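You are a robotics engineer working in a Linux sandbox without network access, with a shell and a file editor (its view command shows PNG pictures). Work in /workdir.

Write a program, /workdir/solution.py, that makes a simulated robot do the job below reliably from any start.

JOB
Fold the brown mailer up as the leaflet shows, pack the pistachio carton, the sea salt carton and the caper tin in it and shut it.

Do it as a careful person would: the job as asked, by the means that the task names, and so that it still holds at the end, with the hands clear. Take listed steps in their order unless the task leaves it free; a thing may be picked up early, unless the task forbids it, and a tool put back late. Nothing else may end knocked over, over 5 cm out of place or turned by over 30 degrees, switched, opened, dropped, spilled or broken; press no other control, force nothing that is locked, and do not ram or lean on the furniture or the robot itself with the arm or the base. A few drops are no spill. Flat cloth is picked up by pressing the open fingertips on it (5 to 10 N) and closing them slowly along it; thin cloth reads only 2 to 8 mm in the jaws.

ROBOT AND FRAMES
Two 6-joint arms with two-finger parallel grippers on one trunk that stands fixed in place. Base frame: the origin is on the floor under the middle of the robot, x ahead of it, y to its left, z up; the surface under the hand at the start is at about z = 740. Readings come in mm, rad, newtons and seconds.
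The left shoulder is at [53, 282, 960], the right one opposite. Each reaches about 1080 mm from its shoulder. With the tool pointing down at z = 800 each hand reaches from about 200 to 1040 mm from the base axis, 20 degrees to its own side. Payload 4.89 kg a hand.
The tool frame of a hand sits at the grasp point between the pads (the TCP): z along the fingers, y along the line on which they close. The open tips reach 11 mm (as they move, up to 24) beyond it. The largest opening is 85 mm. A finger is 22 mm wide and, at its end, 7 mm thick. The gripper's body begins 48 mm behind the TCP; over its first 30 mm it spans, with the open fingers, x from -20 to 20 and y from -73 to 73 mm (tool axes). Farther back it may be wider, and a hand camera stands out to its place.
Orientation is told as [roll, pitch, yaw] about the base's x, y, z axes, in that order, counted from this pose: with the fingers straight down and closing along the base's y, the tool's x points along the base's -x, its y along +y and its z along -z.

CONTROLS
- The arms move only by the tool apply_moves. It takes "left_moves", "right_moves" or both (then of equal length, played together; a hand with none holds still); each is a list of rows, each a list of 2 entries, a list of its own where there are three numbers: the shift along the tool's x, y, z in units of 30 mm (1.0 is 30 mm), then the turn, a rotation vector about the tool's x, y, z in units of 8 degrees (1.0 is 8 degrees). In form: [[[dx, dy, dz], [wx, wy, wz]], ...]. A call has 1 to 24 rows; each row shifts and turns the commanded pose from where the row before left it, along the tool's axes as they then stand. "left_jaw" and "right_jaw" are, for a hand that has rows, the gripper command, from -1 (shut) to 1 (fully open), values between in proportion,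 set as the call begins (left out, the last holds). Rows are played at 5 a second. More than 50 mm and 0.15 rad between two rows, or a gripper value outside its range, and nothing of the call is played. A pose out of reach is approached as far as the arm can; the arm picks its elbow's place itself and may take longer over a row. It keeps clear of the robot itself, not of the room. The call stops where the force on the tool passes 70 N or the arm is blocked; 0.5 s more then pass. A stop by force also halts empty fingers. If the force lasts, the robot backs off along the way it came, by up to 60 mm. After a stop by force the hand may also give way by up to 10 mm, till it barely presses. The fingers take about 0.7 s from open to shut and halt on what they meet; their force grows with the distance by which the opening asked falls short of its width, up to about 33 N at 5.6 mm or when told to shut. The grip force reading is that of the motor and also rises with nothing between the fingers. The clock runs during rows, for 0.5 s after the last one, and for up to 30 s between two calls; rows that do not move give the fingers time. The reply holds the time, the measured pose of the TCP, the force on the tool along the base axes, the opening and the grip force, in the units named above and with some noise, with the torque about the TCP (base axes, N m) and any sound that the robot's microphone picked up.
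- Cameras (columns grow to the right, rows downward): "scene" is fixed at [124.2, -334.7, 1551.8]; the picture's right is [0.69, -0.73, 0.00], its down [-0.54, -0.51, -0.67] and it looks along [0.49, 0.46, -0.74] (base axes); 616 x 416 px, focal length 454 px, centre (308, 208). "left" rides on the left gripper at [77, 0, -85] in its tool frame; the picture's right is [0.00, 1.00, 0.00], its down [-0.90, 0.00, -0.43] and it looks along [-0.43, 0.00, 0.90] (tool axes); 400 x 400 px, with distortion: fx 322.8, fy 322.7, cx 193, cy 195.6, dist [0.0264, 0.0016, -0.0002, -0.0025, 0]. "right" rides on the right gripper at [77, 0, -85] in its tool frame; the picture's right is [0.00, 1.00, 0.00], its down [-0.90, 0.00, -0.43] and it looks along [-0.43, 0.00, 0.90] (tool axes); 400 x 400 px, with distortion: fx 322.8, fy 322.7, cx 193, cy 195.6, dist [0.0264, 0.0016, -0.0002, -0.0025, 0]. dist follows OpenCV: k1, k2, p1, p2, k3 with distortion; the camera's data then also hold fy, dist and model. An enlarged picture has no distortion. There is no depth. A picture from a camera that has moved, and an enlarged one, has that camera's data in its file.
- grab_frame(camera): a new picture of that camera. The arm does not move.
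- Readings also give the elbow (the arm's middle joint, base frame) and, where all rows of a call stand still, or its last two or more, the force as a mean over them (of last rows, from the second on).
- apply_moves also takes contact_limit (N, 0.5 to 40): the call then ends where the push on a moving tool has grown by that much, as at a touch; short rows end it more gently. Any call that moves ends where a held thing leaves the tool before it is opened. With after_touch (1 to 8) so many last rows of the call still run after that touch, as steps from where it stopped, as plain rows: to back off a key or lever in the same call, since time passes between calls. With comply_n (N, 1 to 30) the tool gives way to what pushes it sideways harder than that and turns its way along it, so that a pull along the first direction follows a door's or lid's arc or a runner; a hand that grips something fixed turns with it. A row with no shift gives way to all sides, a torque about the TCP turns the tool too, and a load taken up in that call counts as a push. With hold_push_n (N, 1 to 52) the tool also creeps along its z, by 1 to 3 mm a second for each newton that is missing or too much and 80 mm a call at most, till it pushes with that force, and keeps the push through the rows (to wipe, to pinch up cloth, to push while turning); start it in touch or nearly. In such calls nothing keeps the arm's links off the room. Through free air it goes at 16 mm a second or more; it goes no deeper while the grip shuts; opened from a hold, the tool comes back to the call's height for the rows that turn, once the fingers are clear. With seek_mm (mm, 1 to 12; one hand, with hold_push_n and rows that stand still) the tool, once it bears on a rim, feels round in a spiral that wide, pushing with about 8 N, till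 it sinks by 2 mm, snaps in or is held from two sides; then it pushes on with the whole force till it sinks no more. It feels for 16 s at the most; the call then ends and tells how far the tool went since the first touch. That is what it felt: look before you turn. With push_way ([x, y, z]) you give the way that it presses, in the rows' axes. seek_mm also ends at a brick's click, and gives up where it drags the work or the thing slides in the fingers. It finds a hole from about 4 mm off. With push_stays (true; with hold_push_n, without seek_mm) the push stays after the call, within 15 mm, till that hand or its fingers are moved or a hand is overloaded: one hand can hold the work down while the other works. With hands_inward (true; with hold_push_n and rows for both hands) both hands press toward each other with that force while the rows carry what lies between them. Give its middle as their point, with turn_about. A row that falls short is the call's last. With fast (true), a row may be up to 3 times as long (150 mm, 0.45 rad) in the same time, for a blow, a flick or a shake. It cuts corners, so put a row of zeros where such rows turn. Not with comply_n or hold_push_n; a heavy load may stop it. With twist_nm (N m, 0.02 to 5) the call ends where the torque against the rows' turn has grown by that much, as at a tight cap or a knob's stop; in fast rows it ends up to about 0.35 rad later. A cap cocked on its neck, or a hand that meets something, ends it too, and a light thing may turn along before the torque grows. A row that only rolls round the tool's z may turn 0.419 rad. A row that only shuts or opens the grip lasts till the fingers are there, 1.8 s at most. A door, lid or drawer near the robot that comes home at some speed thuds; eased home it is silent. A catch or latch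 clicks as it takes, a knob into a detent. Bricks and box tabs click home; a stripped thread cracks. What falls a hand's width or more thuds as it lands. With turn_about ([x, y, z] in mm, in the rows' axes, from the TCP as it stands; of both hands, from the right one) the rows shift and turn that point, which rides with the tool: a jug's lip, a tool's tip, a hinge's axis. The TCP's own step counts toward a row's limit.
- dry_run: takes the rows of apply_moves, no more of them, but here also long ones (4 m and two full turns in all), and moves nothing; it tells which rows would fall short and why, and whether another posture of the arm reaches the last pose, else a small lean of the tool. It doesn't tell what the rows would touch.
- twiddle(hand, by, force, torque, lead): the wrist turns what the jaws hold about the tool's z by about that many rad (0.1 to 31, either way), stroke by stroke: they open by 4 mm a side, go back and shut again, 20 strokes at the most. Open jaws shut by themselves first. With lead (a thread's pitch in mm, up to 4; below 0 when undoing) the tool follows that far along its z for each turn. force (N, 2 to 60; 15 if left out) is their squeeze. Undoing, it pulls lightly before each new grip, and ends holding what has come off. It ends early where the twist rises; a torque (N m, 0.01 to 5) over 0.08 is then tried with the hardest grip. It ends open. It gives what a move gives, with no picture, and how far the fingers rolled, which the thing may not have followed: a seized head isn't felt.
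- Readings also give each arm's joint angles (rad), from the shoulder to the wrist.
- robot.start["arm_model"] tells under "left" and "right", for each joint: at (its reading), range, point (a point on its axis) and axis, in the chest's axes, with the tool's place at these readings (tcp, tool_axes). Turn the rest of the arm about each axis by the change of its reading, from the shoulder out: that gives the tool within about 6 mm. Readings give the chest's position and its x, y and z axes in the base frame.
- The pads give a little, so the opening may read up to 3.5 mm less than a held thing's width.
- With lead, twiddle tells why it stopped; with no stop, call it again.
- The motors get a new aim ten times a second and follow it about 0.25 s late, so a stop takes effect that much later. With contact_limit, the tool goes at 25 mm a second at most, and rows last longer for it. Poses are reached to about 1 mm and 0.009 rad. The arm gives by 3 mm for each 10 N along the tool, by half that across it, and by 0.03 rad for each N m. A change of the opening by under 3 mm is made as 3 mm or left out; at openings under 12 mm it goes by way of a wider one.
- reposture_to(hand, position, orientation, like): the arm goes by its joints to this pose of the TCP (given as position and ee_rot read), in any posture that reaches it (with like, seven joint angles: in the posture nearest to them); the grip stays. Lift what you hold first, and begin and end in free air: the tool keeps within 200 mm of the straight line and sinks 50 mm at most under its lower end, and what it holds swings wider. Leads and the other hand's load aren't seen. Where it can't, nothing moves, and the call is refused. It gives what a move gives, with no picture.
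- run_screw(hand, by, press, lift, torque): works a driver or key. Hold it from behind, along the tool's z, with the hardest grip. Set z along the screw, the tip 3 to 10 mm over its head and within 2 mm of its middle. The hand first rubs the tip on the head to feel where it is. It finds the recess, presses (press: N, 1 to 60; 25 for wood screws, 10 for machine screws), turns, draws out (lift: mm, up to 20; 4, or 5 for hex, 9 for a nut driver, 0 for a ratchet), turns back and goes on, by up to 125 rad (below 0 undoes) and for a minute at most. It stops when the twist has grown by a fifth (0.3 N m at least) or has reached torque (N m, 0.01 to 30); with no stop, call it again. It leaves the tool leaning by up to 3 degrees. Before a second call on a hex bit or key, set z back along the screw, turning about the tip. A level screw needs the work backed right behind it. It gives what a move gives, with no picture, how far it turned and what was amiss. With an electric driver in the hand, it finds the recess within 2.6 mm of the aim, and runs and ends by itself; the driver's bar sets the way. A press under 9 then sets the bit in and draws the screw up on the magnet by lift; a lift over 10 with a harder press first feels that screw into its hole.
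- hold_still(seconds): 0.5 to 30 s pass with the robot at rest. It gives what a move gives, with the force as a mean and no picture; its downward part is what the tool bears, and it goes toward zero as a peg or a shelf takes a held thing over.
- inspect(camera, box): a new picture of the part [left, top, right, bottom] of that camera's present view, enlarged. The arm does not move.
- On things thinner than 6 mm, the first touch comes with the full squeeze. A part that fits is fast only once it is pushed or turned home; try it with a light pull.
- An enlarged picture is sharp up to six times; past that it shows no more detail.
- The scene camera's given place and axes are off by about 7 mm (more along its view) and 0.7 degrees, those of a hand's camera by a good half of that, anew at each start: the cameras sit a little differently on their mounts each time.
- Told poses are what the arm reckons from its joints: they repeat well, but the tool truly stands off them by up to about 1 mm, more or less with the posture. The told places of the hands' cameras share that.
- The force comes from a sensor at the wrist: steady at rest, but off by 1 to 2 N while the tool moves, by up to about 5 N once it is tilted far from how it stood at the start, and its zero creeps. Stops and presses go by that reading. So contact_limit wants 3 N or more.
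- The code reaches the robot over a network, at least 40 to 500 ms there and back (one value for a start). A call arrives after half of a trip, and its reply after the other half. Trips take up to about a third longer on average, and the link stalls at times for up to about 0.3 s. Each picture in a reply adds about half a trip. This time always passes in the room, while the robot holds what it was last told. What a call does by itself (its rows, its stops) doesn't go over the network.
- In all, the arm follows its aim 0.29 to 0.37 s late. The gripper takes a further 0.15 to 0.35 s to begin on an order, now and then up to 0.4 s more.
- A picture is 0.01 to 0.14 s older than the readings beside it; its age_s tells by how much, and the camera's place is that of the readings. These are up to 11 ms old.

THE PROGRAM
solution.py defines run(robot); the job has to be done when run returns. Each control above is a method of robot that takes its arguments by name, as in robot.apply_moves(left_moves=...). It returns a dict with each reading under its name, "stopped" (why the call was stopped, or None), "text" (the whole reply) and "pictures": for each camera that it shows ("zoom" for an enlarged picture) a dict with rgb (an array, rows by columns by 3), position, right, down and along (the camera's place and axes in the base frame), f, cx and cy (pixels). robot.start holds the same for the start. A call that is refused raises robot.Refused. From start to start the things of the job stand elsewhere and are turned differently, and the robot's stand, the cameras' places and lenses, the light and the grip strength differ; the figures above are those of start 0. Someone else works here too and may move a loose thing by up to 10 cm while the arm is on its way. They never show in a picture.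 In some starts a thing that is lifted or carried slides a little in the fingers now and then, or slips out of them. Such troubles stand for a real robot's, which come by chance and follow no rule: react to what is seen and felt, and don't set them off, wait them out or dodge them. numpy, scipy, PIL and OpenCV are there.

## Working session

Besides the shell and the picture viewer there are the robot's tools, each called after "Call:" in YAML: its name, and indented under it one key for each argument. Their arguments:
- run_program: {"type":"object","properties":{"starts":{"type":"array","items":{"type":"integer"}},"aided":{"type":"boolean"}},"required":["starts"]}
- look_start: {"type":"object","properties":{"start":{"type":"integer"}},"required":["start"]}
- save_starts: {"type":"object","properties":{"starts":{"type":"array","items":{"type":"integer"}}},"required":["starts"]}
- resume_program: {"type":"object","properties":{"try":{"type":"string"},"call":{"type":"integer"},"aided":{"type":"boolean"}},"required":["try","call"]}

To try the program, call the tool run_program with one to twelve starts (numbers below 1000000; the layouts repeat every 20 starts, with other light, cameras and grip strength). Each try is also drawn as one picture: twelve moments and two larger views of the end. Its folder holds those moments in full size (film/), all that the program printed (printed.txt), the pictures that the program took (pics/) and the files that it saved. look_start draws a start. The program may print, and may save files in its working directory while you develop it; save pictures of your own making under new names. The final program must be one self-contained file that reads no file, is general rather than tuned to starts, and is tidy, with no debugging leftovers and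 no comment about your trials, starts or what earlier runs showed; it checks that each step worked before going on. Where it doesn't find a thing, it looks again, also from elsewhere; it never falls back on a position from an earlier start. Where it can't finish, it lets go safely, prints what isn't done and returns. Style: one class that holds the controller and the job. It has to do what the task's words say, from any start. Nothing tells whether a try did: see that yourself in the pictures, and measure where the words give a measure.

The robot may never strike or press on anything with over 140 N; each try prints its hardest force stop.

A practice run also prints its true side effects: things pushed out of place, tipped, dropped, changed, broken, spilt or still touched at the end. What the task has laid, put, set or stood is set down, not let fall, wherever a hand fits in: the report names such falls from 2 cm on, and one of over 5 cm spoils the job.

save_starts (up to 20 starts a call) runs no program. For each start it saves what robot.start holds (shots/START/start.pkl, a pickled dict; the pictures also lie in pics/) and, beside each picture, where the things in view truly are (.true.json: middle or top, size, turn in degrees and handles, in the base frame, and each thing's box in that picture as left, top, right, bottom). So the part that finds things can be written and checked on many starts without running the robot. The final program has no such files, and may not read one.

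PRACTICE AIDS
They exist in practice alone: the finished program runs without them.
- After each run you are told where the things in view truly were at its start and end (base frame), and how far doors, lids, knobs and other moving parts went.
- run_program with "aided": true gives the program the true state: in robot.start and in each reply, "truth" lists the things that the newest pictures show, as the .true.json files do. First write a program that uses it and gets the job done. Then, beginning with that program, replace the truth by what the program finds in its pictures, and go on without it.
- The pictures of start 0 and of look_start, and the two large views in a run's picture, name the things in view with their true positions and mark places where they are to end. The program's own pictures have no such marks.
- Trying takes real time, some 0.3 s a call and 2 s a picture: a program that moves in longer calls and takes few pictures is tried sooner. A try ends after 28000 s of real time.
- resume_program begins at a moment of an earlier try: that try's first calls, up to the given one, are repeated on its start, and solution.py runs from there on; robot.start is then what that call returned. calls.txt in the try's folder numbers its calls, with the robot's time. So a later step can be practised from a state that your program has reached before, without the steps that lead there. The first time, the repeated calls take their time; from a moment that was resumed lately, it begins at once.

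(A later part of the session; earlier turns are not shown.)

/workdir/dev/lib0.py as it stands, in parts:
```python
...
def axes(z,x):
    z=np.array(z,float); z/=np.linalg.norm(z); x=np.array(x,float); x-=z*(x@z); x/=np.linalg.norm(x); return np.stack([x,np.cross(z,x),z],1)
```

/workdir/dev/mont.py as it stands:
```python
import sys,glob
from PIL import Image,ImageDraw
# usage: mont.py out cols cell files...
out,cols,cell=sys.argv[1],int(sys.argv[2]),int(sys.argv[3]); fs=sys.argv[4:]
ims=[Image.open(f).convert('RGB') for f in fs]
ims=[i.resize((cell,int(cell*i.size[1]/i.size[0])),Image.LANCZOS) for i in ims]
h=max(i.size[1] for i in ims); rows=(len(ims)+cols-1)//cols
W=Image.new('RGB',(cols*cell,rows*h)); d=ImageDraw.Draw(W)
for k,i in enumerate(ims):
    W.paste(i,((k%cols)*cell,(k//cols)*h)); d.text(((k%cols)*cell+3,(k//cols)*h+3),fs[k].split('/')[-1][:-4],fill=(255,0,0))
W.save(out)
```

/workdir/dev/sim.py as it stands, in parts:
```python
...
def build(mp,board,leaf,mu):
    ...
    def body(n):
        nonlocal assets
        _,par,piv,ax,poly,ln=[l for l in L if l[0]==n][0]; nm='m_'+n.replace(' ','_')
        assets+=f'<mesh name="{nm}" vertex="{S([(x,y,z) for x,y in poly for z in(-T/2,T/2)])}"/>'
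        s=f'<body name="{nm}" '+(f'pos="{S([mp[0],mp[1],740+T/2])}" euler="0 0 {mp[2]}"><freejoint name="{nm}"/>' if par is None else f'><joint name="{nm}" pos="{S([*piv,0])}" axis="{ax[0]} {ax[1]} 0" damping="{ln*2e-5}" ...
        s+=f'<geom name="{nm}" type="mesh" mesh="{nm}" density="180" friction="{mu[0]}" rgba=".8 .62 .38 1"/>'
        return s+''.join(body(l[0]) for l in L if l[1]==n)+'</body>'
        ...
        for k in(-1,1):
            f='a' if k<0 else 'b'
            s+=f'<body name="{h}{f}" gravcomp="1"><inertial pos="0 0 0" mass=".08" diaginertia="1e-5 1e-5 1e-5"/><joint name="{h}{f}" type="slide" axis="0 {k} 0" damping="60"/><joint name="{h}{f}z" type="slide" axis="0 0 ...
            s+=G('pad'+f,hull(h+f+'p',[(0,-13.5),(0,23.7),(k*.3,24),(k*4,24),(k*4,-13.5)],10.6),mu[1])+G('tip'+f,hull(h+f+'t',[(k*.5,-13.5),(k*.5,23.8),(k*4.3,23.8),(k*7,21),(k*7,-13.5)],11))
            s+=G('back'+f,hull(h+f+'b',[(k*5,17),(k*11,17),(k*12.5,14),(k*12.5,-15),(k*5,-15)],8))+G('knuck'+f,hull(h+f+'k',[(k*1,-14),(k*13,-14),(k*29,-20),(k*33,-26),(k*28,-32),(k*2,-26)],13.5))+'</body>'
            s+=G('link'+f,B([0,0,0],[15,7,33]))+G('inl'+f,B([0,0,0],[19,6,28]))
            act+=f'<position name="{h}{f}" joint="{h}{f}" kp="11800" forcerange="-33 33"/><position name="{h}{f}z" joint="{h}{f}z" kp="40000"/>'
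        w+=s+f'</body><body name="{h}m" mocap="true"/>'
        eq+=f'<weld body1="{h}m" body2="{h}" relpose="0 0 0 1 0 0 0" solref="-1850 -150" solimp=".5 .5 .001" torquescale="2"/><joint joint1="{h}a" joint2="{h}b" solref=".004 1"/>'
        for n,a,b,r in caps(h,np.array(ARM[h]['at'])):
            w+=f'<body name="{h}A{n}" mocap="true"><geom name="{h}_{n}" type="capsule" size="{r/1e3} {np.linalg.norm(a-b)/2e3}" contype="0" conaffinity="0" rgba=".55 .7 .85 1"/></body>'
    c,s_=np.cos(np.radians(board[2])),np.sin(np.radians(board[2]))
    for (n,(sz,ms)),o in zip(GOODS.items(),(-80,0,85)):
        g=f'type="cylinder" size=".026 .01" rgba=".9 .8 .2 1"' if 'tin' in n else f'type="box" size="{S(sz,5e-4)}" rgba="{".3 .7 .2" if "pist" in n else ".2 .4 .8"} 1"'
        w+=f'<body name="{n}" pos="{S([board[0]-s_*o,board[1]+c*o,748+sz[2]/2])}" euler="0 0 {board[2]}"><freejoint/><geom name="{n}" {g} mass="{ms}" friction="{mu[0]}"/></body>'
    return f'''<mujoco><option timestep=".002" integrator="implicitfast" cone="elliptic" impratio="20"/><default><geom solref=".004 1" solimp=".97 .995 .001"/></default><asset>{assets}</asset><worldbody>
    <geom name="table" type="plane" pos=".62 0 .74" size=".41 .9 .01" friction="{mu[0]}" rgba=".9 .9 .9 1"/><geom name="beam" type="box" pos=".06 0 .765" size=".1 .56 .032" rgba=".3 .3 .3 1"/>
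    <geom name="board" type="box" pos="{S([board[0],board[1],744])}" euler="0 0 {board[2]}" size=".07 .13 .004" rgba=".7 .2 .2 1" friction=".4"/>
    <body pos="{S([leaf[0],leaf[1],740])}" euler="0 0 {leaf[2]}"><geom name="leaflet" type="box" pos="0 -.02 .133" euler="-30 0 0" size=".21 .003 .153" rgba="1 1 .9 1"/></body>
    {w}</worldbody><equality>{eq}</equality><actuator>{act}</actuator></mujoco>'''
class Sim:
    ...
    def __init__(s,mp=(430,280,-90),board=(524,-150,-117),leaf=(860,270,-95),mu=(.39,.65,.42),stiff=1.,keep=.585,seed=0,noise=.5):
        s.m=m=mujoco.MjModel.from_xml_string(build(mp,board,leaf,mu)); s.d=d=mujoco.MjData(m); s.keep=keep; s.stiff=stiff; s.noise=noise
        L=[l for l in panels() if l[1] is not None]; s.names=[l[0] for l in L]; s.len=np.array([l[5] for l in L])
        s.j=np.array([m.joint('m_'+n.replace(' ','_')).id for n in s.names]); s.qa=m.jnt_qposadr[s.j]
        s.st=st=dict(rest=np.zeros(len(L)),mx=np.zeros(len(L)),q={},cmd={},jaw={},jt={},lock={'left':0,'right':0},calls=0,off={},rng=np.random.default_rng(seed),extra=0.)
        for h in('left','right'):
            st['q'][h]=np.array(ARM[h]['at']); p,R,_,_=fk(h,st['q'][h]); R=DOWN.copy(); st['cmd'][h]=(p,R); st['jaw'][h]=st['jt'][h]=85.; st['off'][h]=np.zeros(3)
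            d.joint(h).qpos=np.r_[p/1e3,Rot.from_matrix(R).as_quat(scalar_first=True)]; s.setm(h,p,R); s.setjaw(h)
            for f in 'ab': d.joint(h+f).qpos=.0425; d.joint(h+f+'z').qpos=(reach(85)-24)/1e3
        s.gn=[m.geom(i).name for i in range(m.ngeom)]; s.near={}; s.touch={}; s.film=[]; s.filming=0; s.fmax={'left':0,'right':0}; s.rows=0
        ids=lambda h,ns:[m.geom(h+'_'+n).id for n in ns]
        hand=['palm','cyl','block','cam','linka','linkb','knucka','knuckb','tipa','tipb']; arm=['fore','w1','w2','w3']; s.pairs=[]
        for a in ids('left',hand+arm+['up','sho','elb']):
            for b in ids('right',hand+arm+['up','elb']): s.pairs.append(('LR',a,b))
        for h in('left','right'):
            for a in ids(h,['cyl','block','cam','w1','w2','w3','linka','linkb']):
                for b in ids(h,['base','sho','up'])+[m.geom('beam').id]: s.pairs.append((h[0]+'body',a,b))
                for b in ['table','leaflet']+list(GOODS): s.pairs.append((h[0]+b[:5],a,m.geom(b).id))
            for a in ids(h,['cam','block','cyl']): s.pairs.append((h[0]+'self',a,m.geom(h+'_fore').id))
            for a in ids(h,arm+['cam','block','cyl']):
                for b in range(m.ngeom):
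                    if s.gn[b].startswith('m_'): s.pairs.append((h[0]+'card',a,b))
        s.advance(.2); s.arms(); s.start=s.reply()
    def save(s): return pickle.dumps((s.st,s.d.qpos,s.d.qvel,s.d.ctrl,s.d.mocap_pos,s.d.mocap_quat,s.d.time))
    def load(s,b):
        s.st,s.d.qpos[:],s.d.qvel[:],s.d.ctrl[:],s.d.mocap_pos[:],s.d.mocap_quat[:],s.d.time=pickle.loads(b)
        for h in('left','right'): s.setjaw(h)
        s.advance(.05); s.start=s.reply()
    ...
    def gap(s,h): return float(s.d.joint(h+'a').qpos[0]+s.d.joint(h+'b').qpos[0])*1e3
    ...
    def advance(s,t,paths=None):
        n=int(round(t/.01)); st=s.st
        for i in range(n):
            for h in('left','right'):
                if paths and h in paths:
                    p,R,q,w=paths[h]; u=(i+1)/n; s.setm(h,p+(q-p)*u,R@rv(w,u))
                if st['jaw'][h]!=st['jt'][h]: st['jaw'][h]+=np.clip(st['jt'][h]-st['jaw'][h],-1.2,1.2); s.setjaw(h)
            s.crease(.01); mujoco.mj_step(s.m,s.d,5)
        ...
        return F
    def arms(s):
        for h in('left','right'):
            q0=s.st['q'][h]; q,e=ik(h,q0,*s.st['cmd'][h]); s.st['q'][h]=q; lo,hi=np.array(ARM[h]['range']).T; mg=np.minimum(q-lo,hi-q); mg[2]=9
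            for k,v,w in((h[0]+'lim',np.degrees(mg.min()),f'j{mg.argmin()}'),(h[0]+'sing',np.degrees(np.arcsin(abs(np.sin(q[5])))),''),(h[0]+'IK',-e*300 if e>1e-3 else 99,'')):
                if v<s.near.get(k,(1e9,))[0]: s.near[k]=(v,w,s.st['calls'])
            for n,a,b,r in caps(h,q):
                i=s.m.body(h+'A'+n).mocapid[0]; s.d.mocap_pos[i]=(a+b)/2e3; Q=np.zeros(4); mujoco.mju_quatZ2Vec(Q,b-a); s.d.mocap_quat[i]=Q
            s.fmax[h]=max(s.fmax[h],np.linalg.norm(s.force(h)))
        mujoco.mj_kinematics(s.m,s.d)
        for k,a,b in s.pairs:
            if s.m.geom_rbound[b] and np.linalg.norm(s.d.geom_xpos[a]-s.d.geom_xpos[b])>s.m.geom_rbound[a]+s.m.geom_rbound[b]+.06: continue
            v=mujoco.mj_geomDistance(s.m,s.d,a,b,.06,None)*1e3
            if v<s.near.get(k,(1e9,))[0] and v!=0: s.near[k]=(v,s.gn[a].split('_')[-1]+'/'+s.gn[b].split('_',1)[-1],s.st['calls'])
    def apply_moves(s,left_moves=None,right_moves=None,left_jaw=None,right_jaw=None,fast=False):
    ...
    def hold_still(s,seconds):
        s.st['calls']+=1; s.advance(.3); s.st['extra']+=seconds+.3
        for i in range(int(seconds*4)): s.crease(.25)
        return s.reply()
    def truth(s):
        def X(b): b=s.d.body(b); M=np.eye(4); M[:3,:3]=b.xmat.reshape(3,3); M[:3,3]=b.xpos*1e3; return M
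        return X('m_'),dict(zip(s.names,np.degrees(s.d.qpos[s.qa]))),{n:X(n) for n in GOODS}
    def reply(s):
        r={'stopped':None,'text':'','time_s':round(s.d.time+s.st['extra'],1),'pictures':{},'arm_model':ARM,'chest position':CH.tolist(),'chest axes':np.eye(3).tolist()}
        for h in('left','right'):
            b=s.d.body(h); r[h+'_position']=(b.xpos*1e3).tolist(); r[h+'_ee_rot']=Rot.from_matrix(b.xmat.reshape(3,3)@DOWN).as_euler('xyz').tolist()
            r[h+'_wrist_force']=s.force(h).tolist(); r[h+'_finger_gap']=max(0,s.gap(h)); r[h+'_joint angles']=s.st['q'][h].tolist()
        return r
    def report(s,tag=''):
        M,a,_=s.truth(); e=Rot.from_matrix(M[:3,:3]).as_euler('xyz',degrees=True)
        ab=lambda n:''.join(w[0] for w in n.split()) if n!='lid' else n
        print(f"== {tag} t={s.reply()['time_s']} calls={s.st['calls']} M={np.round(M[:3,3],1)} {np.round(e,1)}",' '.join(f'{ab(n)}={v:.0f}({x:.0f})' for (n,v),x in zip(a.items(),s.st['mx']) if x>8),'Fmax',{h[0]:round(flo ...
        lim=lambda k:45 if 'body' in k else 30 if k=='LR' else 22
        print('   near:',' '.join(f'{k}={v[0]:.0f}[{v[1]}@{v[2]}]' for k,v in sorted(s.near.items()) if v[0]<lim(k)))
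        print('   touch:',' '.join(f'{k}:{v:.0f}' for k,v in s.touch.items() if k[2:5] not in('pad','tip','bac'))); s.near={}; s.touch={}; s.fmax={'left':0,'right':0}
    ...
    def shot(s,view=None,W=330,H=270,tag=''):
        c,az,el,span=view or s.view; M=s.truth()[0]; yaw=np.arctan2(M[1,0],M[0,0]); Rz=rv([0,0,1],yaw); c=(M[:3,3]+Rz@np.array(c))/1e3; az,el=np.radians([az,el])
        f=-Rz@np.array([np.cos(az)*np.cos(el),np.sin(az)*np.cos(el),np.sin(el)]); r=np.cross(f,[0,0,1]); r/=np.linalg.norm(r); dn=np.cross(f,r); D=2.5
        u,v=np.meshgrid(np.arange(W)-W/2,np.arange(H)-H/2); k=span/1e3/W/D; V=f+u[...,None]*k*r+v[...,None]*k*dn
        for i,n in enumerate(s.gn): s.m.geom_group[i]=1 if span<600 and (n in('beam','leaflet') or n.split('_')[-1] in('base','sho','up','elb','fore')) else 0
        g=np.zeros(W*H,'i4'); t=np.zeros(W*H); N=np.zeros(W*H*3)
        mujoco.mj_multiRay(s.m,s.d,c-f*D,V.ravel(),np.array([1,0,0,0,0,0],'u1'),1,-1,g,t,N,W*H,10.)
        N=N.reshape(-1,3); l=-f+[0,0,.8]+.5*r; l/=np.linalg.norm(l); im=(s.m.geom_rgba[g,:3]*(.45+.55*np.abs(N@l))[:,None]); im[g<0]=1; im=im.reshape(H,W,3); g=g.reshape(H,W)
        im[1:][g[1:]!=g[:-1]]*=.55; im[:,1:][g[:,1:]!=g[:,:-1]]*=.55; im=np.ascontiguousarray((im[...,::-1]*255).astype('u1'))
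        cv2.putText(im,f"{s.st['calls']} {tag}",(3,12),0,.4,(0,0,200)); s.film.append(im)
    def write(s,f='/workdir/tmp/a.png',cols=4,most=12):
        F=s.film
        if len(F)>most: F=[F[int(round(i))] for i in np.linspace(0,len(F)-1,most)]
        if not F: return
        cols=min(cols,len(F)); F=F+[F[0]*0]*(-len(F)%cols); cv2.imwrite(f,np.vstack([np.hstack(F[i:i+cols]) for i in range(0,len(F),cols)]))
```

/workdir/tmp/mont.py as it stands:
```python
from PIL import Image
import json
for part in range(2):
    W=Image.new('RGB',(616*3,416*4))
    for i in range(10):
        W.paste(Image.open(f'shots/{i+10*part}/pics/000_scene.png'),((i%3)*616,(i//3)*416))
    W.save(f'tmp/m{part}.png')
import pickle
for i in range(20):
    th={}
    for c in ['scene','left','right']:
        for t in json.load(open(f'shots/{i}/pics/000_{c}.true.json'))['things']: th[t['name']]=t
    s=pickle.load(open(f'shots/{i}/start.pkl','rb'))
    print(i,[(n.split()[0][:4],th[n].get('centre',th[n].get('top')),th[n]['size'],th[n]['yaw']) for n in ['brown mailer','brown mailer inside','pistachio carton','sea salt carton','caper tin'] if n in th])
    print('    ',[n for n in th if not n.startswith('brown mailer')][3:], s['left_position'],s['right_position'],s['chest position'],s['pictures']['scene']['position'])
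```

```bash
cd /workdir && grep -v '^ *$' runs/014_start8/printed.txt | cut -c1-220 | head -16; grep -v '^ *$' runs/015_start8/printed.txt | cut -c1-220 | head -16; cat runs/016_start8/calls.txt | head -5 | cut -c1-300; cat tmp/rect.py
```

```text
frame (512.0268369166905+212.44623776728787j) -92.50016586645066
3 t=19.8 -0.7 |l [521.9 415.5 753.8] e[ 1.  -0.1  0.6] r[ 0.3 -0.1 -0.5] F[-0.4  0.9  1.8] g85.1
4 t=22.1 push |l [522.  413.6 753.6] e[ 1.1 -2.   0.4] r[ 0.4 -0.  -0.4] F[0.2 4.5 0.9] g85.1 left outer wall=-0.0 left wall top=-0.0 left inner wall=-0.0
5 t=24.5 6 |l [521.7 412.8 770.5] e[ 0.8 -2.8  0.4] r[ 0.5 -0.1 -0.5] F[0.9 4.7 0.1] g85.1 left outer wall=1.3 left wall top=4.9 left inner wall=4.8
6 t=26.8 12 |l [521.7 410.1 786.7] e[ 0.9 -4.1 -0.1] r[ 0.8 -0.  -0.3] F[-0.1  5.2  0.9] g85.6 left outer wall=4.3 left wall top=7.9 left inner wall=7.7
7 t=29.1 18 |l [521.6 405.3 803.3] e[ 0.9 -6.1  0.2] r[ 0.5 -0.1 -0.3] F[-0.9  4.7  1.1] g85.1 left outer wall=5.8 left wall top=12.8 left inner wall=12.5
8 t=31.5 24 |l [521.  398.6 818.1] e[ 0.5 -8.6 -0.8] r[ 0.7 -0.  -0.4] F[0.3 4.4 1.3] g85.1 left outer wall=7.7 left wall top=19.2 left inner wall=14.7
9 t=33.8 30 |l [520.7 385.  829.7] e[  0.4 -16.8  -4.3] r[ 0.1  0.1 -0.3] F[ 0.  -0.4  0.3] g85.1 left outer wall=0.0 left wall top=4.6 left inner wall=-1.7
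10 t=36.4 off |l [520.5 412.9 858.9] e[-0.2 -2.1 -0.8] r[0. 0. 0.] F[-0.2 -1.   0.2] g85.1 left outer wall=0.0 left wall top=4.6 left inner wall=-1.7
11 t=40.2 wait left outer wall=0.0 left wall top=4.6 left inner wall=-1.7
12 t=44.0 wait left outer wall=0.0 left wall top=4.6 left inner wall=-1.7
frame (512+212.36363636363637j) -92.53287918601154
3 t=6.2  |l [360.1 234.1 759.4] e[-0.5  0.   0.3] r[ 0.1  0.1 -0.1] F[ 0.2 -0.6  0.1] g85.1 |r [538.1 164.8 774.6] e[-0.9  0.5  0.1] r[ 0.1 -0.1  0.3] F[-1.6 -1.6  0. ] g30.4 M[512.0, 212.0, 741.0],-93.0,0 front wall=0.0
4 t=10.1 touch |r [541.3 164.7 765.5] e[ 2.3  0.4 -9. ] r[0.9 0.4 0.1] F[ 2.  -0.2 28.4] g32.3
5 t=11.6 down |l [361.1 233.4 751.1] e[-0.5 -0.7  0.5] r[ 0.  -0.1 -0.1] F[-0.2  0.1  0.9] g85.1
6 t=13.1 -131 |l [364.2 233.1 751. ] e[-3.4 -0.7  0.2] r[ 0.   0.3 -0.8] F[-6.9 -0.4  1.4] g85.1 M[509.0, 211.0, 741.0],-92.0,0 front wall=0.0
7 t=14.6 -128 |l [365.  233.1 751.3] e[-5.6 -0.6  0.5] r[-0.1  0.5 -1.3] F[-14.5   1.    2.7] g85.1 M[509.0, 211.0, 741.0],-92.0,0 front wall=-0.0
8 t=16.3 lift |l [366.6 234.2 754.4] e[-4.3 -0.2 -0.3] r[ 0.3  0.5 -1. ] F[-11.1  -0.3   0.1] g85.1 M[510.0, 211.0, 741.0],-93.0,0 front wall=5.4
9 t=19.0 swap |l [368.5 236.2 753.9] e[-2.6  0.1 -0.8] r[0.2 0.1 0.6] F[-5.9  1.8 -0. ] g85.1 M[512.0, 210.0, 741.0],-93.0,0 front wall=5.0
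10 t=21.1 12 |l [368.8 236.  757.1] e[-2.6  0.7 -0.9] r[0.1 0.2 0.3] F[-4.4  2.5 -2. ] g85.1 M[512.0, 210.0, 741.0],-93.0,0 front wall=9.8
11 t=23.4 20 |l [371.7 236.4 758.7] e[-3.2  1.4 -1.1] r[-0.2  2.4  0.7] F[-5.5  3.9 -3.3] g85.1 M[514.0, 211.0, 741.0],-94.0,0 front wall=15.0
  !! 12 left hand out of reach, approached as far as the arm can: row 1 (row 1: the arm would meet the robot's body; short by 2.0 mm and 0.052 rad)
12 t=24.6 28 |l [372.  236.4 759.1] e[-10.3   2.6  -2.1] r[ 0.4 12.2 -3.1] F[-6.   3.5 -3.1] g85.1 M[514.0, 211.0, 741.0],-94.0,0 front wall=15.4
13 t=26.5 30 |l [382.2 235.1 763.4] e[-8.9  1.7 -3.4] r[ 0.5 11.9 -3.6] F[-7.1  5.4 -2.1] g85.1 M[520.0, 210.0, 741.0],-96.0,0 front wall=20.6
14 t=29.0 40 |l [387.4 234.4 769.1] e[-8.5  1.2 -5. ] r[ 0.7 12.  -3.8] F[-5.8  3.9 -2.2] g85.1 M[523.0, 209.0, 741.0],-96.0,0 front wall=25.8
15 t=30.8 50 |l [394.2 233.2 774.8] e[-7.7  0.3 -5.6] r[ 0.6 11.8 -4.1] F[-9.2  1.7  0.5] g85.6 M[525.0, 209.0, 741.0],-97.0,0 front wall=33.0
16 t=32.5 60 |l [402.7 232.  778.8] e[-6.2 -0.6 -6.8] r[ 0.6 11.8 -4.1] F[-6.3  1.4  0.3] g85.1 M[525.0, 209.0, 741.0],-97.0,0 front wall=41.9
1 3.5 s apply_moves
2 3.8 s grab_frame
3 6.2 s apply_moves
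4 10.1 s apply_moves
5 11.6 s apply_moves
import json,numpy as np,cv2
def load(f):
    c=json.load(open(f+'.json')); c['rgb']=cv2.imread(f+'.png'); return c
def proj(c,P):
    d=P-np.array(c['position']); z=d@np.array(c['along']); x=d@np.array(c['right'])/z; y=d@np.array(c['down'])/z
    if 'dist' in c:
        k1,k2,p1,p2,k3=c['dist']; r=x*x+y*y; s=1+k1*r+k2*r*r
        x,y=x*s+2*p1*x*y+p2*(r+2*x*x),y*s+p1*(r+2*y*y)+2*p2*x*y
    return x*c['f']+c['cx'],y*c.get('fy',c['f'])+c['cy']
a=np.radians(-89.6);R=np.array([[np.cos(a),-np.sin(a),0],[np.sin(a),np.cos(a),0],[0,0,1]])
S=4
X,Y=np.meshgrid(np.arange(-260,30,1/S),np.arange(330,-145,-1/S))
P=np.stack([X,Y,0*X],-1)@R.T+[406,187.3,743]
for n in ['004','007','009','012','014','017','019']:
    c=load(f'runs/003_start11/pics/{n}_zoom'); u,v=proj(c,P)
    im=cv2.remap(c['rgb'],(u-.5).astype('f4'),(v-.5).astype('f4'),cv2.INTER_LINEAR).astype(float)
    m=((im[...,2]-im[...,0])/(im[...,2]+im[...,0]+1)>0.16)&(im[...,2]>90)
    cs,_=cv2.findContours(m.astype('u1'),cv2.RETR_LIST,cv2.CHAIN_APPROX_NONE)
    for k in cs:
        if cv2.contourArea(k)>300:
            k=cv2.approxPolyDP(k,2.5,True)[:,0]; print(n,[(float(X[j,i]),float(Y[j,i])) for i,j in k])
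# gripper silhouettes
for n,ax in (('025',1),('028',1),('030',0)):
    c=load(f'runs/003_start11/pics/{n}_zoom')
    A,Z=np.meshgrid(np.arange(-110,110,.4),np.arange(40,-180,-.4))
    P2=np.stack([500-A,250+0*A,900-Z],-1);u,v=proj(c,P2)
    im=cv2.remap(c['rgb'],(u-.5).astype('f4'),(v-.5).astype('f4'),cv2.INTER_LINEAR)
    im=np.clip((im/255.)**.55*255,0,255).astype('u1')
    for g in range(-100,101,20): cv2.line(im,(int((g+110)/.4),0),(int((g+110)/.4),550),(0,0,255) if g==0 else (0,200,0),1); cv2.putText(im,str(g),(int((g+110)/.4),545),0,.35,(255,0,0))
    for g in range(20,-180,-20): cv2.line(im,(0,int((40-g)/.4)),(550,int((40-g)/.4)),(0,0,255) if g==0 else (0,200,0),1); cv2.putText(im,str(g),(0,int((40-g)/.4)),0,.35,(255,255,255))
    cv2.imwrite(f'tmp/g{n}.png',im)
```

```bash
cd /workdir && python3 dev/mont.py tmp/a.png 3 520 shots/{4,7,11,13,18,2}/pics/000_scene.png
```

```text
(no output)
```

View /workdir/tmp/a.png

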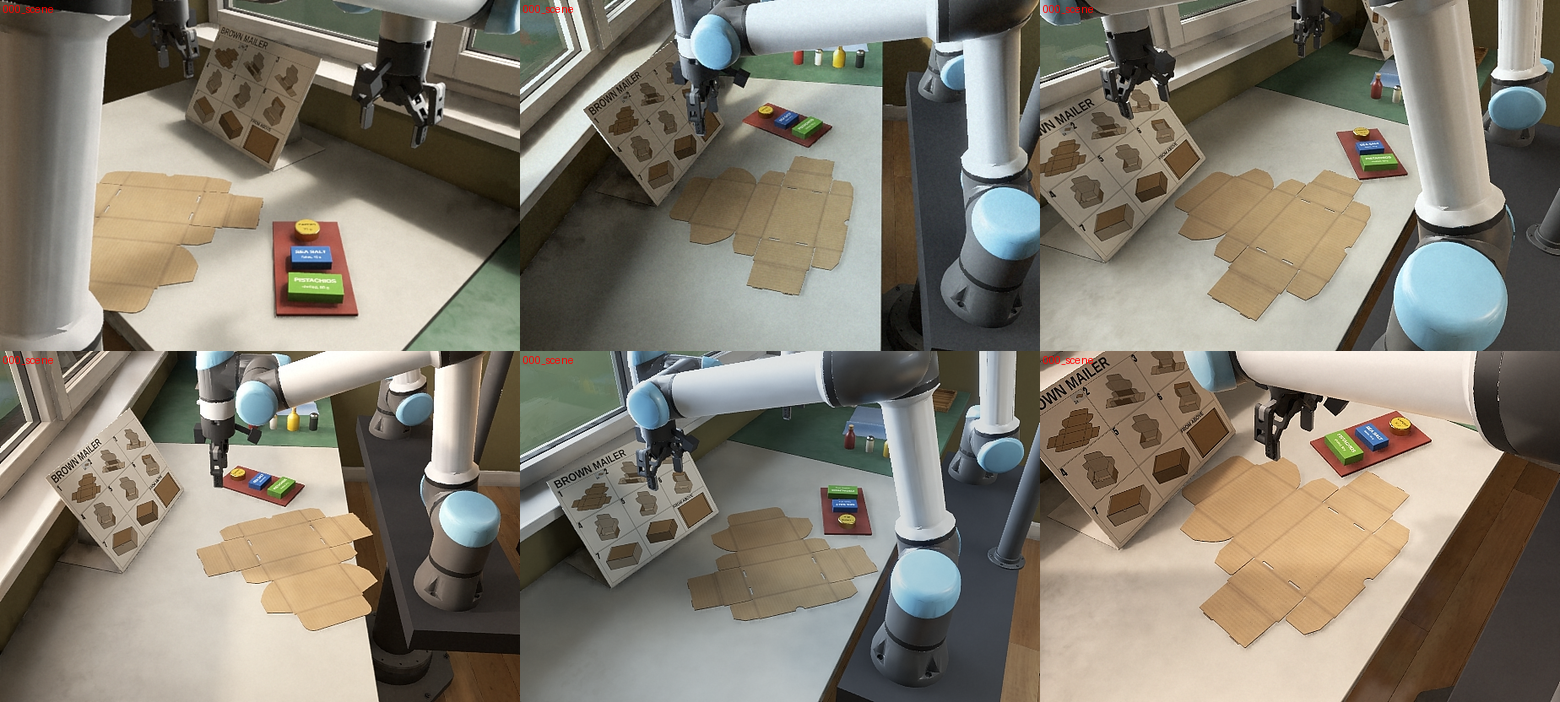

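```bash
cd /workdir && sed -i 's/solref="-1850 -150"/solref="-950 -110"/' dev/sim.py && cat > dev/main.py <<'E'
"""Folds a flat mailer, packs three goods into it and shuts it.

Lengths are in mm and angles in degrees. The mailer's frame lies on the table under the middle of its
floor: X runs to the right along the front wall, Y toward the lid, Z up.
"""
import cv2
import numpy as np
from scipy.spatial.transform import Rotation

HANDS = ("left", "right")
SIDE = {"left": -1, "right": 1}
OTHER = {"left": "right", "right": "left"}
TABLE = 740.0
CARD = 2.6


def sin(angle):
    return np.sin(np.radians(angle))


def cos(angle):
    return np.cos(np.radians(angle))


def shift(x=0.0, y=0.0, z=0.0):
    pose = np.eye(4)
    pose[:3, 3] = x, y, z
    return pose


def turn(x=0.0, y=0.0, z=0.0):
    pose = np.eye(4)
    pose[:3, :3] = cv2.Rodrigues(np.radians([x, y, z]).astype(float))[0]
    return pose


def step_between(a, b):
    """Shift and rotation vector that lead from pose a to pose b, in a's axes."""
    d = np.linalg.solve(a, b)
    return d[:3, 3], Rotation.from_matrix(d[:3, :3]).as_rotvec(degrees=True)


def carry(pose, points):
    return np.asarray(points, float) @ pose[:3, :3].T + pose[:3, 3]


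def heading(pose):
    return np.degrees(np.arctan2(pose[1, 0], pose[0, 0]))


def wrap(angle, period=360):
    return (angle + period / 2) % period - period / 2


class Setback(Exception):
    """A step did not go as planned."""


class MailerPacker:
    def __init__(self, robot):
        self.robot = robot
        self.state = robot.start
        self.aim = {hand: self.measured(hand) for hand in HANDS}
        self.gap = {hand: 85.0 for hand in HANDS}
        self.frame = None

    # ---------------------------------------------------------------- moving

    def measured(self, hand):
        pose = shift(*self.state[hand + "_position"])
        pose[:3, :3] = Rotation.from_euler("xyz", self.state[hand + "_ee_rot"]).as_matrix()
        return pose @ turn(y=180)

    def force(self, hand):
        """Force on the tool in the mailer's axes."""
        return np.array(self.state[hand + "_wrist_force"]) @ self.frame[:3, :3]

    @staticmethod
    def tip_reach(gap):
        """How far the fingertips stand out beyond the TCP."""
        return np.sqrt(57.15 ** 2 - (gap / 2 - 5.5) ** 2) - 32.9

    def pose(self, point, lean=(0, 0), spin=0, gap=0, yaw=0, at=(0, 0, 0), frame=None):
        """Tool pose that puts the middle of the fingertips (or the spot `at` from there) on `point`.

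        The upright gripper closes along X with its camera toward -Y. It is spun about its own axis, then
        its top is leant toward `lean`, then it is yawed about the vertical.
        """
        frame = self.frame if frame is None else frame
        return (frame @ shift(*point) @ turn(z=yaw) @ turn(-lean[1], lean[0]) @ shift(*-np.array(at, float))
                @ shift(z=self.tip_reach(gap)) @ turn(z=spin + 90) @ turn(y=180))

    def touch(self, point, normal, lean=(0, 0), spin=0, frame=None):
        """Tool pose in which the shut fingertips bear on a face at `point`."""
        normal = np.array(normal, float)
        local = normal @ (turn(-lean[1], lean[0]) @ turn(z=spin))[:3, :3]
        across, along = abs(local[0]), abs(local[1])
        clear = max(6 * across + 11 * along, 12.5 * across + 8 * along - 9 * local[2])
        return self.pose(point + clear * normal, lean, spin, frame=frame)

    def move(self, paths, gaps=None, speed=40, swing=7.5, pause=0):
        """Leads the hands through their poses in step; a hand without any keeps its place and its push."""
        gaps = gaps or {}
        paths = {hand: np.reshape(paths.get(hand, self.aim[hand]), (-1, 4, 4)) for hand in HANDS}
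        rows, last = [], dict(self.aim)
        for i in range(max(map(len, paths.values()))):
            goal = {hand: path[min(i, len(path) - 1)] for hand, path in paths.items()}
            steps = {hand: step_between(last[hand], goal[hand]) for hand in HANDS}
            count = int(max(max(np.linalg.norm(d) / speed, np.linalg.norm(w) / swing)
                            for d, w in steps.values())) + 1
            for share in np.arange(1, count + 1) / count:
                rows.append({hand: last[hand] @ shift(*d * share) @ turn(*w * share)
                             for hand, (d, w) in steps.items()})
            last = goal
        rows += [last] * pause
        self.gap.update(gaps)
        jaws = {hand + "_jaw": gap / 42.5 - 1 for hand, gap in gaps.items()}
        while rows:
            rows = rows[self.play(rows[:24], jaws):]
            jaws = jaws if self.state["stopped"] else {}

    def play(self, rows, jaws):
        """Plays rows of poses and tells how many of them are done with."""
        moves = {}
        for hand in HANDS:
            poses = [self.aim[hand]] + [row[hand] for row in rows]
            steps = map(step_between, poses, poses[1:])
            moves[hand + "_moves"] = [[(d / 30).tolist(), (w / 8).tolist()] for d, w in steps]
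        self.state = self.robot.apply_moves(**moves, **jaws)
        why = self.state["stopped"] or ("out of reach" if "out of reach" in self.state["text"] else None)
        if why is None:
            self.aim = dict(rows[-1])
            return len(rows)
        self.aim = {hand: self.measured(hand) for hand in HANDS}
        if "left the tool" not in why:
            raise Setback(why)
        done = int(why.split("row")[1].split()[0]) if "row" in why else len(rows)
        self.move(rows[done - 1])
        return done

    def wait(self, seconds):
        self.state = self.robot.hold_still(seconds=seconds)

    def raised(self, hand, height):
        pose = self.aim[hand].copy()
        pose[2, 3] = max(pose[2, 3], TABLE + height)
        return pose

    def travel(self, goals, gaps=None, height=125):
        """Goes up to `height`, across, and down to the goals."""
        paths = {}
        for hand, goal in goals.items():
            over = shift(z=max(0, TABLE + height - goal[2, 3])) @ goal
            paths[hand] = [self.raised(hand, height), over, goal]
        self.move(paths, gaps)

    def pin(self, hand, newtons):
        """Presses the card down with fingers that hover 4 mm over it."""
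        self.move({hand: shift(z=-4 - 0.4 * newtons) @ self.aim[hand]}, speed=5)

    def hover(self, x, y, lean=(0, 0), spin=0):
        return self.touch((x, y, CARD + 4), (0, 0, 1), lean, spin)

    # ---------------------------------------------------------------- folding

    def slide(self, goal, spots):
        """Slides the mailer to `goal` under two fingers."""
        def poses(frame, z):
            return {hand: self.pose(carry(frame, (*spots[hand], z)), (0, -8 * SIDE[hand]), -90, frame=np.eye(4))
                    for hand in HANDS}
        self.travel(poses(self.frame, CARD + 5), dict.fromkeys(HANDS, 0))
        self.move(poses(self.frame, CARD - 3), speed=5)
        d, w = step_between(self.frame, goal)
        way = [poses(self.frame @ shift(*d * s) @ turn(*w * s), CARD - 3) for s in np.linspace(0, 1, 9)[1:]]
        self.move({hand: [row[hand] for row in way] for hand in HANDS}, speed=25)
        self.frame = goal
        self.move(poses(goal, 25))

    def pry(self, hand, frame, hinge, length, gap, spin, push, lean=38):
        """Gets both fingers under the flap that lies toward -Y of `frame`; returns the flap's angle.

        One finger lifts the edge by friction, and the other, still on the table, takes it over.
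        """
        half, edge = gap / 2 + 3, -hinge - length

        def finger(which, y, z, roll, yaw):
            return self.pose((which * half, y, z), (roll, 0), spin, gap, yaw, (which * half, 11, 0), frame)

        def under(angle, depth, tilt, roll, yaw, more):
            point = (-half, -hinge - length * cos(angle) + more, length * sin(angle))
            return self.pose(point, (roll, -tilt), spin, gap, yaw, (-half, 11, depth), frame)

        lift = 10
        roll, start = -np.degrees((lift - 1) / (2 * half)), np.degrees(lift / length)
        inset = edge + push + length * (1 - cos(start))
        self.move({hand: [finger(1, edge - 7, 3, 1.5, 4), finger(1, edge - 7, -1.5, 1.5, 4),
                          finger(1, edge + push, -1.2, 1.5, 4)]}, speed=4, pause=1)
        self.note("pushed")
        self.move({hand: [finger(1, inset, lift, roll, 4), finger(1, inset, lift, roll, 0),
                          finger(-1, inset, 1, roll, -4)]}, speed=3, swing=2)
        self.note("swapped")
        rise = np.degrees(np.arcsin(np.array([14, 23, 32]) / length))
        self.move({hand: [under(rise[0], 9, 12, roll * 0.6, -4, push), under(rise[1], 10, 28, 0, -3, push * 0.7),
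                          under(rise[2], 15, lean, 0, 0, 0)]}, speed=6, swing=4)
        return rise[2]

    def pry_start(self, frame, reach, gap, spin):
        return self.pose((0, -reach - 20, 8), (0, 0), spin, gap, frame=frame)

    def wall_push(self, frame, hinge, angle, radius, lean, gap, spin):
        """Pose in which both fingertips bear on the outside of a wall that opens toward -Y of `frame`."""
        point = (0, -hinge - radius * cos(angle) - CARD / 2 * sin(angle),
                 radius * sin(angle) + CARD / 2 * (1 - cos(angle)))
        return self.pose(point, (0, -lean), spin, gap, at=(0, 11, 0), frame=frame)

    def fold_back_wall(self):
        frame = self.frame @ turn(z=180)
        self.travel({"left": self.pry_start(frame, 318.5, 85, 180), "right": self.hover(160, 0, (40, 0))},
                    {"left": 85, "right": 0})
        self.pin("right", 35)
        self.pry("left", frame, 64, 254.5, 85, 180, 2.0, 35)
        self.note("pried")
        way = [self.pose((0, -64 - 254 * cos(a), 254 * sin(a)), (0, -35), 180, 85, at=(0, 11, 20), frame=frame)
               for a in range(13, 56, 6)]
        angles = np.arange(60, 141, 5)
        radii = np.interp(angles, (60, 85, 130), (230, 170, 54))
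        leans = np.interp(angles, (100, 140), (35, 10))
        way += [self.wall_push(frame, 64, a, r, lean, 85, 180) for a, r, lean in zip(angles, radii, leans)]
        self.move({"left": way})
        self.note("over")
        self.wait(30)
        self.move({"left": [self.wall_push(frame, 64, a, r, lean, 85, 180) for a, r, lean in
                            ((125, 60, 20), (110, 100, 28), (95, 150, 32), (80, 210, 35), (68, 240, 35),
                             (68, 290, 25))]})

    def fold_front_wall(self):
        frame = self.frame @ shift(x=-30)
        self.travel({"left": self.pry_start(frame, 132.3, 85, 0), "right": self.hover(25, 15, (45, 0))},
                    {"left": 85, "right": 0})
        self.pin("right", 45)
        self.pry("left", frame, 64, 68.3, 85, 0, 4.0)
        self.note("pried")
        angles = np.arange(40, 141, 10)
        leans = np.interp(angles, (70, 140), (38, 15))
        way = [self.wall_push(frame, 64, a, 53, lean, 85, 0) for a, lean in zip(angles, leans)]
        self.move({"left": way})
        self.note("over")
        self.wait(30)
        self.move({"left": way[:1:-1]})

    def fold_ear(self, hand, end):
        """Sweeps an ear in; `end` is -1 at the front wall and 1 at the back wall."""
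        side = SIDE[hand]

        def push(angle, z=24):
            wall = 64 + z * cos(83)
            point = np.array([side * (99.9 + 47 * cos(angle)), end * (wall - 47 * sin(angle)), z])
            normal = np.array([side * sin(angle), end * cos(angle), 0])
            lean = (side * np.interp(angle, (0, 90, 160), (50 if end > 0 else 20, 35, 15)),
                    end * np.interp(angle, (0, 90, 160), (15, -5, -25)))
            return self.touch(point + normal * CARD / 2, normal, lean)

        self.travel({hand: self.pose((side * 200, end * 105, 40), (side * (50 if end > 0 else 20), end * 15))},
                    {hand: 0})
        self.move({hand: [push(-25)] + [push(a) for a in range(0, 166, 15)]})
        self.note("ear over")
        self.move({hand: [push(a) for a in range(150, 59, -30)] + [self.pose((side * 170, 0, 60), (side * 35, 0))]})

    def note(self, tag):
        pass
E
cat > dev/loc.py <<'E'
import sys,os,pickle,numpy as np
sys.path.insert(0,'/workdir/dev'); np.set_printoptions(precision=1,suppress=True,linewidth=200)
from sim import *
import main; from main import *
class L(MailerPacker):
    def locate(s):
        M,a,g=s.robot.truth(); s.frame=shift(M[0,3],M[1,3],740)@turn(z=heading(M)); s.angles=a; s.goods=g
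    def note(s,t): s.robot.report(t); print('   F',s.force('left'),s.force('right'))
    def keep(s,n): pickle.dump((s.robot.save(),s.aim,s.gap),open(f'/workdir/tmp/{n}.pkl','wb'))
def make(n=None,**k):
    r=Sim(**k); p=L(r)
    if n: b,p.aim,p.gap=pickle.load(open(f'/workdir/tmp/{n}.pkl','rb')); r.load(b); p.state=r.start; r.near={}; r.touch={}
    p.locate(); return r,p
E
cat > tmp/t.py <<'E'
import sys; sys.path.insert(0,'/workdir/dev')
from loc import *
r,p=make(mp=(380,320,-60),leaf=(815,290,-90)); r.filming=6; r.view=((0,100,100),-20,20,650)
p.fold_back_wall(); p.note('back'); p.keep('back'); r.write()
E
time python3 tmp/t.py
```

```text
== pushed t=8.8 calls=3 M=[379.8 320.  741.3] [ -0.   0. -60.]  Fmax {'l': 4, 'r': 21}
   near: lleafl=11[linka/leaflet@3] rtable=17[linka/table@3]
   touch: 
   F [-0.3  2.7  2. ] [ 1.   0.1 20.9]
== swapped t=11.8 calls=4 M=[379.5 319.7 741.3] [  0.    0.  -59.9]  Fmax {'l': 3, 'r': 21}
   near: lleafl=14[linka/leaflet@4] rtable=17[linka/table@4]
   touch: 
   F [-1.1  3.2 -0.1] [ 1.1 -0.1 20.7]
== pried t=15.0 calls=5 M=[379.1 319.6 741.3] [ -0.    0.  -59.8]  Fmax {'l': 3, 'r': 21}
   near: lleafl=5[block/leaflet@5] rtable=17[linka/table@5]
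   touch: 
   F [-0.   1.4 -0.3] [ 0.7 -0.3 20.9]
== over t=22.0 calls=7 M=[378.9 319.5 741.3] [ -0.    0.  -59.7] bw=137(137) lid=1(12) Fmax {'l': 4, 'r': 21}
   near: lcard=11[cam/tuck_flap@6] lleafl=10[block/leaflet@6] rtable=17[linka/table@6]
   touch: 
   F [0.8 1.5 2.7] [ 0.5 -0.3 20.8]
== back t=56.0 calls=9 M=[378.8 319.5 741.3] [ -0.    0.  -59.7] bw=82(137) lid=-0(12) Fmax {'l': 3, 'r': 21}
   near: lcard=9[cam/tuck_flap@9] rtable=17[linka/table@9]
   touch: 
   F [0. 0. 0.] [ 0.5 -0.3 20.8]
real	0m4.099s
user	0m4.005s
sys	0m0.139s
```

View /workdir/tmp/a.png

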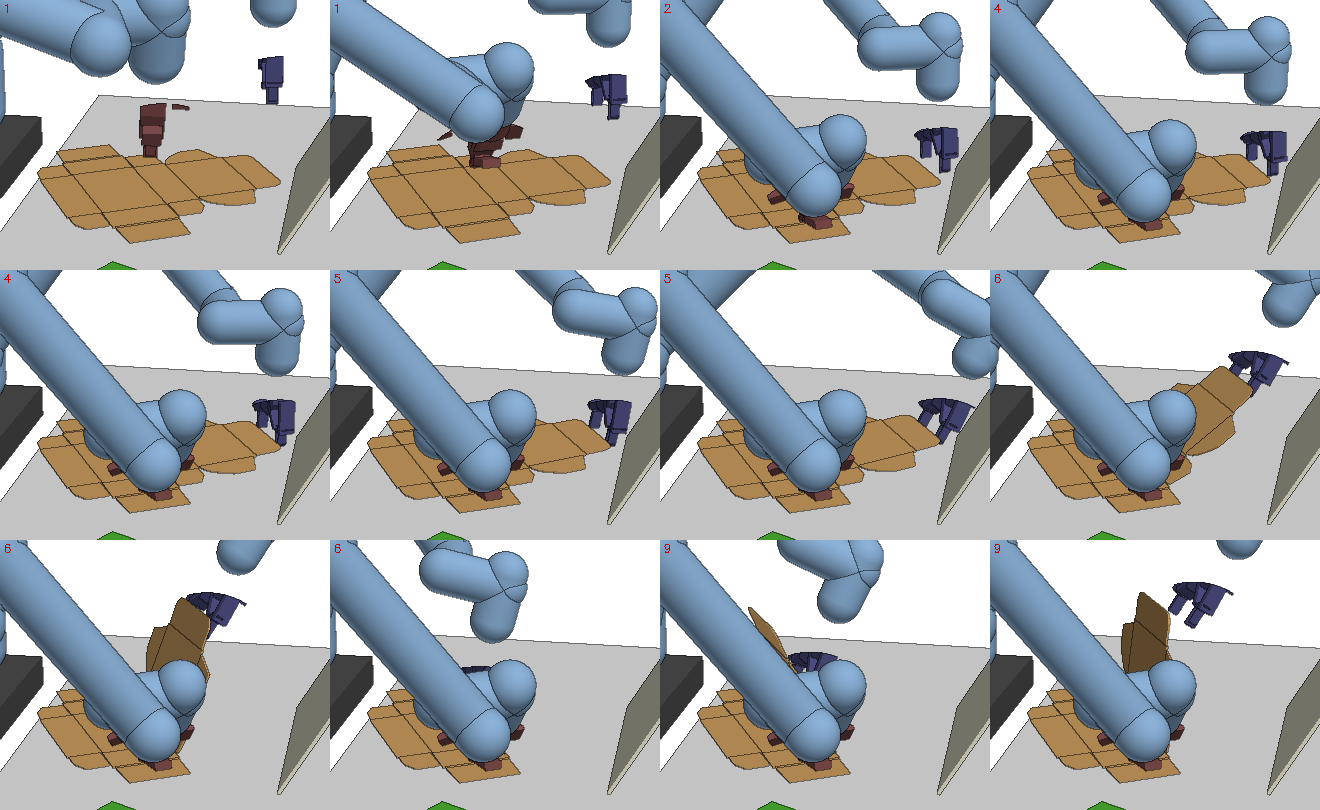

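```bash
cd /workdir && python3 - <<'E'
s=open('dev/sim.py').read()
s=s.replace("        s.advance(.2); s.arms(); s.start=s.reply()","        m.bvh_aabb[:,3:]+=.25\n        s.advance(.2); s.arms(); s.start=s.reply()")
s=s.replace("if span<600 and (n in('beam','leaflet') or n.split('_')[-1] in('base','sho','up','elb','fore'))","if span<800 and (n in('beam','leaflet') or n.split('_')[-1] in('base','sho','up','elb','fore','w1','w2'))")
open('dev/sim.py','w').write(s)
E
cat > tmp/t.py <<'E'
import sys; sys.path.insert(0,'/workdir/dev')
from loc import *
r,p=make(mp=(380,320,-60),leaf=(815,290,-90)); r.view=((0,0,100),-90,20,650)
for l in (0,40):
    p.travel({'right':p.hover(0,0,(l,0))},{'right':0})
    for i in range(4):
        p.move({'right':shift(z=-4)@p.aim['right']}); print(l,p.force('right'),*step_between(p.aim['right'],p.measured('right')))
    r.shot()
r.write()
E
time python3 tmp/t.py
```

```text
0 [0. 0. 0.] [-0.2  0.  -0.4] [-0. -0.  0.]
0 [-0.1  0.1  0.3] [-0.1 -0.  -3.8] [-0. -0.  0.]
0 [ 0.   0.3 19.2] [-0.  -0.  -7.5] [ 0. -0.  0.]
0 [ 0.1 -0.6 46.8] [ -0.1   0.  -11.2] [0. 0. 0.]
40 [0. 0. 0.] [ 0.7  0.6 -0.2] [ 0. -0.  0.]
40 [0.3 0.2 2.5] [ 1.   1.5 -0.9] [-0.1 -0.  -0. ]
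40 [ 0.5 -0.   9.8] [ 0.9  3.6 -3.8] [-0.4  0.   0. ]
40 [ 0.3 -0.3 16.8] [ 0.9  5.8 -6.8] [-0.7  0.   0. ]
real	0m1.915s
user	0m2.066s
sys	0m0.048s
```

View /workdir/tmp/a.png

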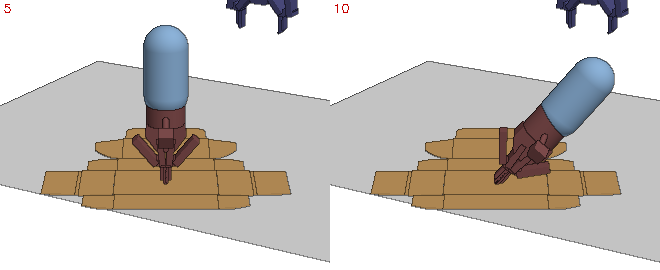

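```bash
cd /workdir && python3 - <<'E'
s=open('dev/sim.py').read()
s=s.replace('solref="-950 -110"','solref="-1350 -130"')
s=s.replace('impratio="20"/>','impratio="20"><flag multiccd="enable"/></option>')
s=s.replace("r[h+'_wrist_force']=s.force(h).tolist()","r[h+'_wrist_force']=s.pull(h).tolist()")
s=s.replace("            s.fmax[h]=max(s.fmax[h],np.linalg.norm(s.force(h)))","            s.force(h); s.fmax[h]=max(s.fmax[h],np.linalg.norm(s.force(h)))")
s=s.replace("    def arms(s):","    def pull(s,h): return (s.d.body(h).xpos-s.d.body(h+'m').xpos)*1e3/.38\n    def arms(s):")
open('dev/sim.py','w').write(s)
E
python3 tmp/t.py
cat > tmp/t.py <<'E'
import sys; sys.path.insert(0,'/workdir/dev')
from loc import *
r,p=make(mp=(380,320,-55),leaf=(815,290,-90)); r.view=((0,0,50),-60,30,450)
n=p.note; p.note=lambda t:0
p.fold_back_wall(); p.note=n; p.note('back'); p.locate()
p.move({'left':[p.pose((-260,180,250),gap=85)]})
p.slide(shift(520,320,740)@turn(z=-90),{'left':(-215,0),'right':(215,0)}); p.note('slid'); p.locate(); r.filming=6
p.fold_front_wall(); p.note('front'); p.keep('front'); r.write()
E
time python3 tmp/t.py
```

```text
0 [-0.  0.  0.] [-0.2  0.  -0.3] [-0. -0.  0.]
0 [-0.2  0.4  8.4] [-0.1 -0.1 -3.6] [-0. -0.  0.]
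0 [ 0.1  0.4 18.4] [-0.  -0.  -7.4] [ 0. -0.  0.]
0 [ 0.1 -0.6 28.3] [ -0.1   0.  -11.2] [0. 0. 0.]
40 [-0.  0.  0.] [ 0.7  0.6 -0.2] [ 0. -0.  0.]
40 [0.4 0.2 3.3] [ 1.   1.4 -0.9] [-0.1 -0.  -0. ]
40 [ 0.7 -0.  12.5] [ 0.9  3.5 -3.7] [-0.4  0.   0. ]
40 [ 0.3 -0.4 21.9] [ 0.9  5.8 -6.7] [-0.7  0.   0. ]
== back t=55.6 calls=9 M=[378.9 319.4 741.3] [ -0.    0.  -54.7] bw=82(137) lid=-0(12) Fmax {'l': 4, 'r': 29}
   near: lcard=3[cam/tuck_flap@9] lleafl=21[linka/leaflet@5] rtable=16[linka/table@9]
   touch: 
   F [-0.  -0.1 -0.3] [ 0.4 -0.3 27.1]
== slid t=68.4 calls=14 M=[500.1 325.1 741.3] [ -0.   -0.  -83.8] bw=82(137) lid=-0(12) Fmax {'l': 21, 'r': 29}
   near: lbody=-26[w2/up@12] llim=-3[j3@12] rtable=16[linka/table@10]
   touch: 
   F [ 0.  -0.  -0.3] [-0.  -0.  -0.3]
== pushed t=76.4 calls=17 M=[500.2 325.2 741.2] [ -0.    0.  -83.8] bw=82(137) lid=-0(12) Fmax {'l': 10, 'r': 41}
   near: lbody=42[w2/up@15] llim=8[j3@15] rcard=-0[block/right_back_ear@17] rtable=13[linka/table@17]
   touch: 
   F [-0.1 -9.   2.5] [ 1.4  0.2 38. ]
== swapped t=79.4 calls=18 M=[500.6 325.3 741.2] [ -0.    0.  -83.9] fw=8(8) bw=82(137) lid=-0(12) Fmax {'l': 10, 'r': 41}
   near: lbody=42[w2/up@18] llim=8[j3@18] rcard=-0[block/right_back_ear@18] rtable=13[linka/table@18]
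   touch: 
   F [-0.1 -6.6 -1.1] [ 1.1  1.  37.9]
== pried t=82.8 calls=19 M=[500.9 325.3 741.2] [ -0.   0. -84.] fw=26(26) bw=82(137) lid=-0(12) Fmax {'l': 9, 'r': 41}
   near: lbody=-88[w3/up@19] llim=-17[j4@19] rcard=-0[block/right_back_ear@19] rtable=13[linka/table@19]
   touch: 
   F [-0.3 -5.  -1.4] [ 1.   1.5 37.9]
== over t=86.0 calls=20 M=[500.9 325.4 741.2] [ -0.   0. -84.] fw=137(137) bw=82(137) lid=-0(12) Fmax {'l': 5, 'r': 41}
   near: lbody=-79[w3/up@20] llim=-6[j3@20] rcard=-0[block/right_back_ear@20] rtable=13[linka/table@20]
   touch: 
   F [ 0.1 -1.9  2.8] [ 0.8  1.5 37.9]
== front t=119.4 calls=22 M=[500.9 325.4 741.2] [ -0.   0. -84.] fw=84(137) bw=82(137) lid=-0(12) Fmax {'l': 3, 'r': 41}
   near: lbody=-51[w3/up@22] llim=-5[j3@22] rcard=-0[block/right_back_ear@22] rtable=13[linka/table@22]
   touch: r.block>R_back_ear:0
   F [-0.   0.1  0.1] [ 0.7  1.3 37.9]
real	0m6.605s
user	0m6.750s
sys	0m0.060s
```

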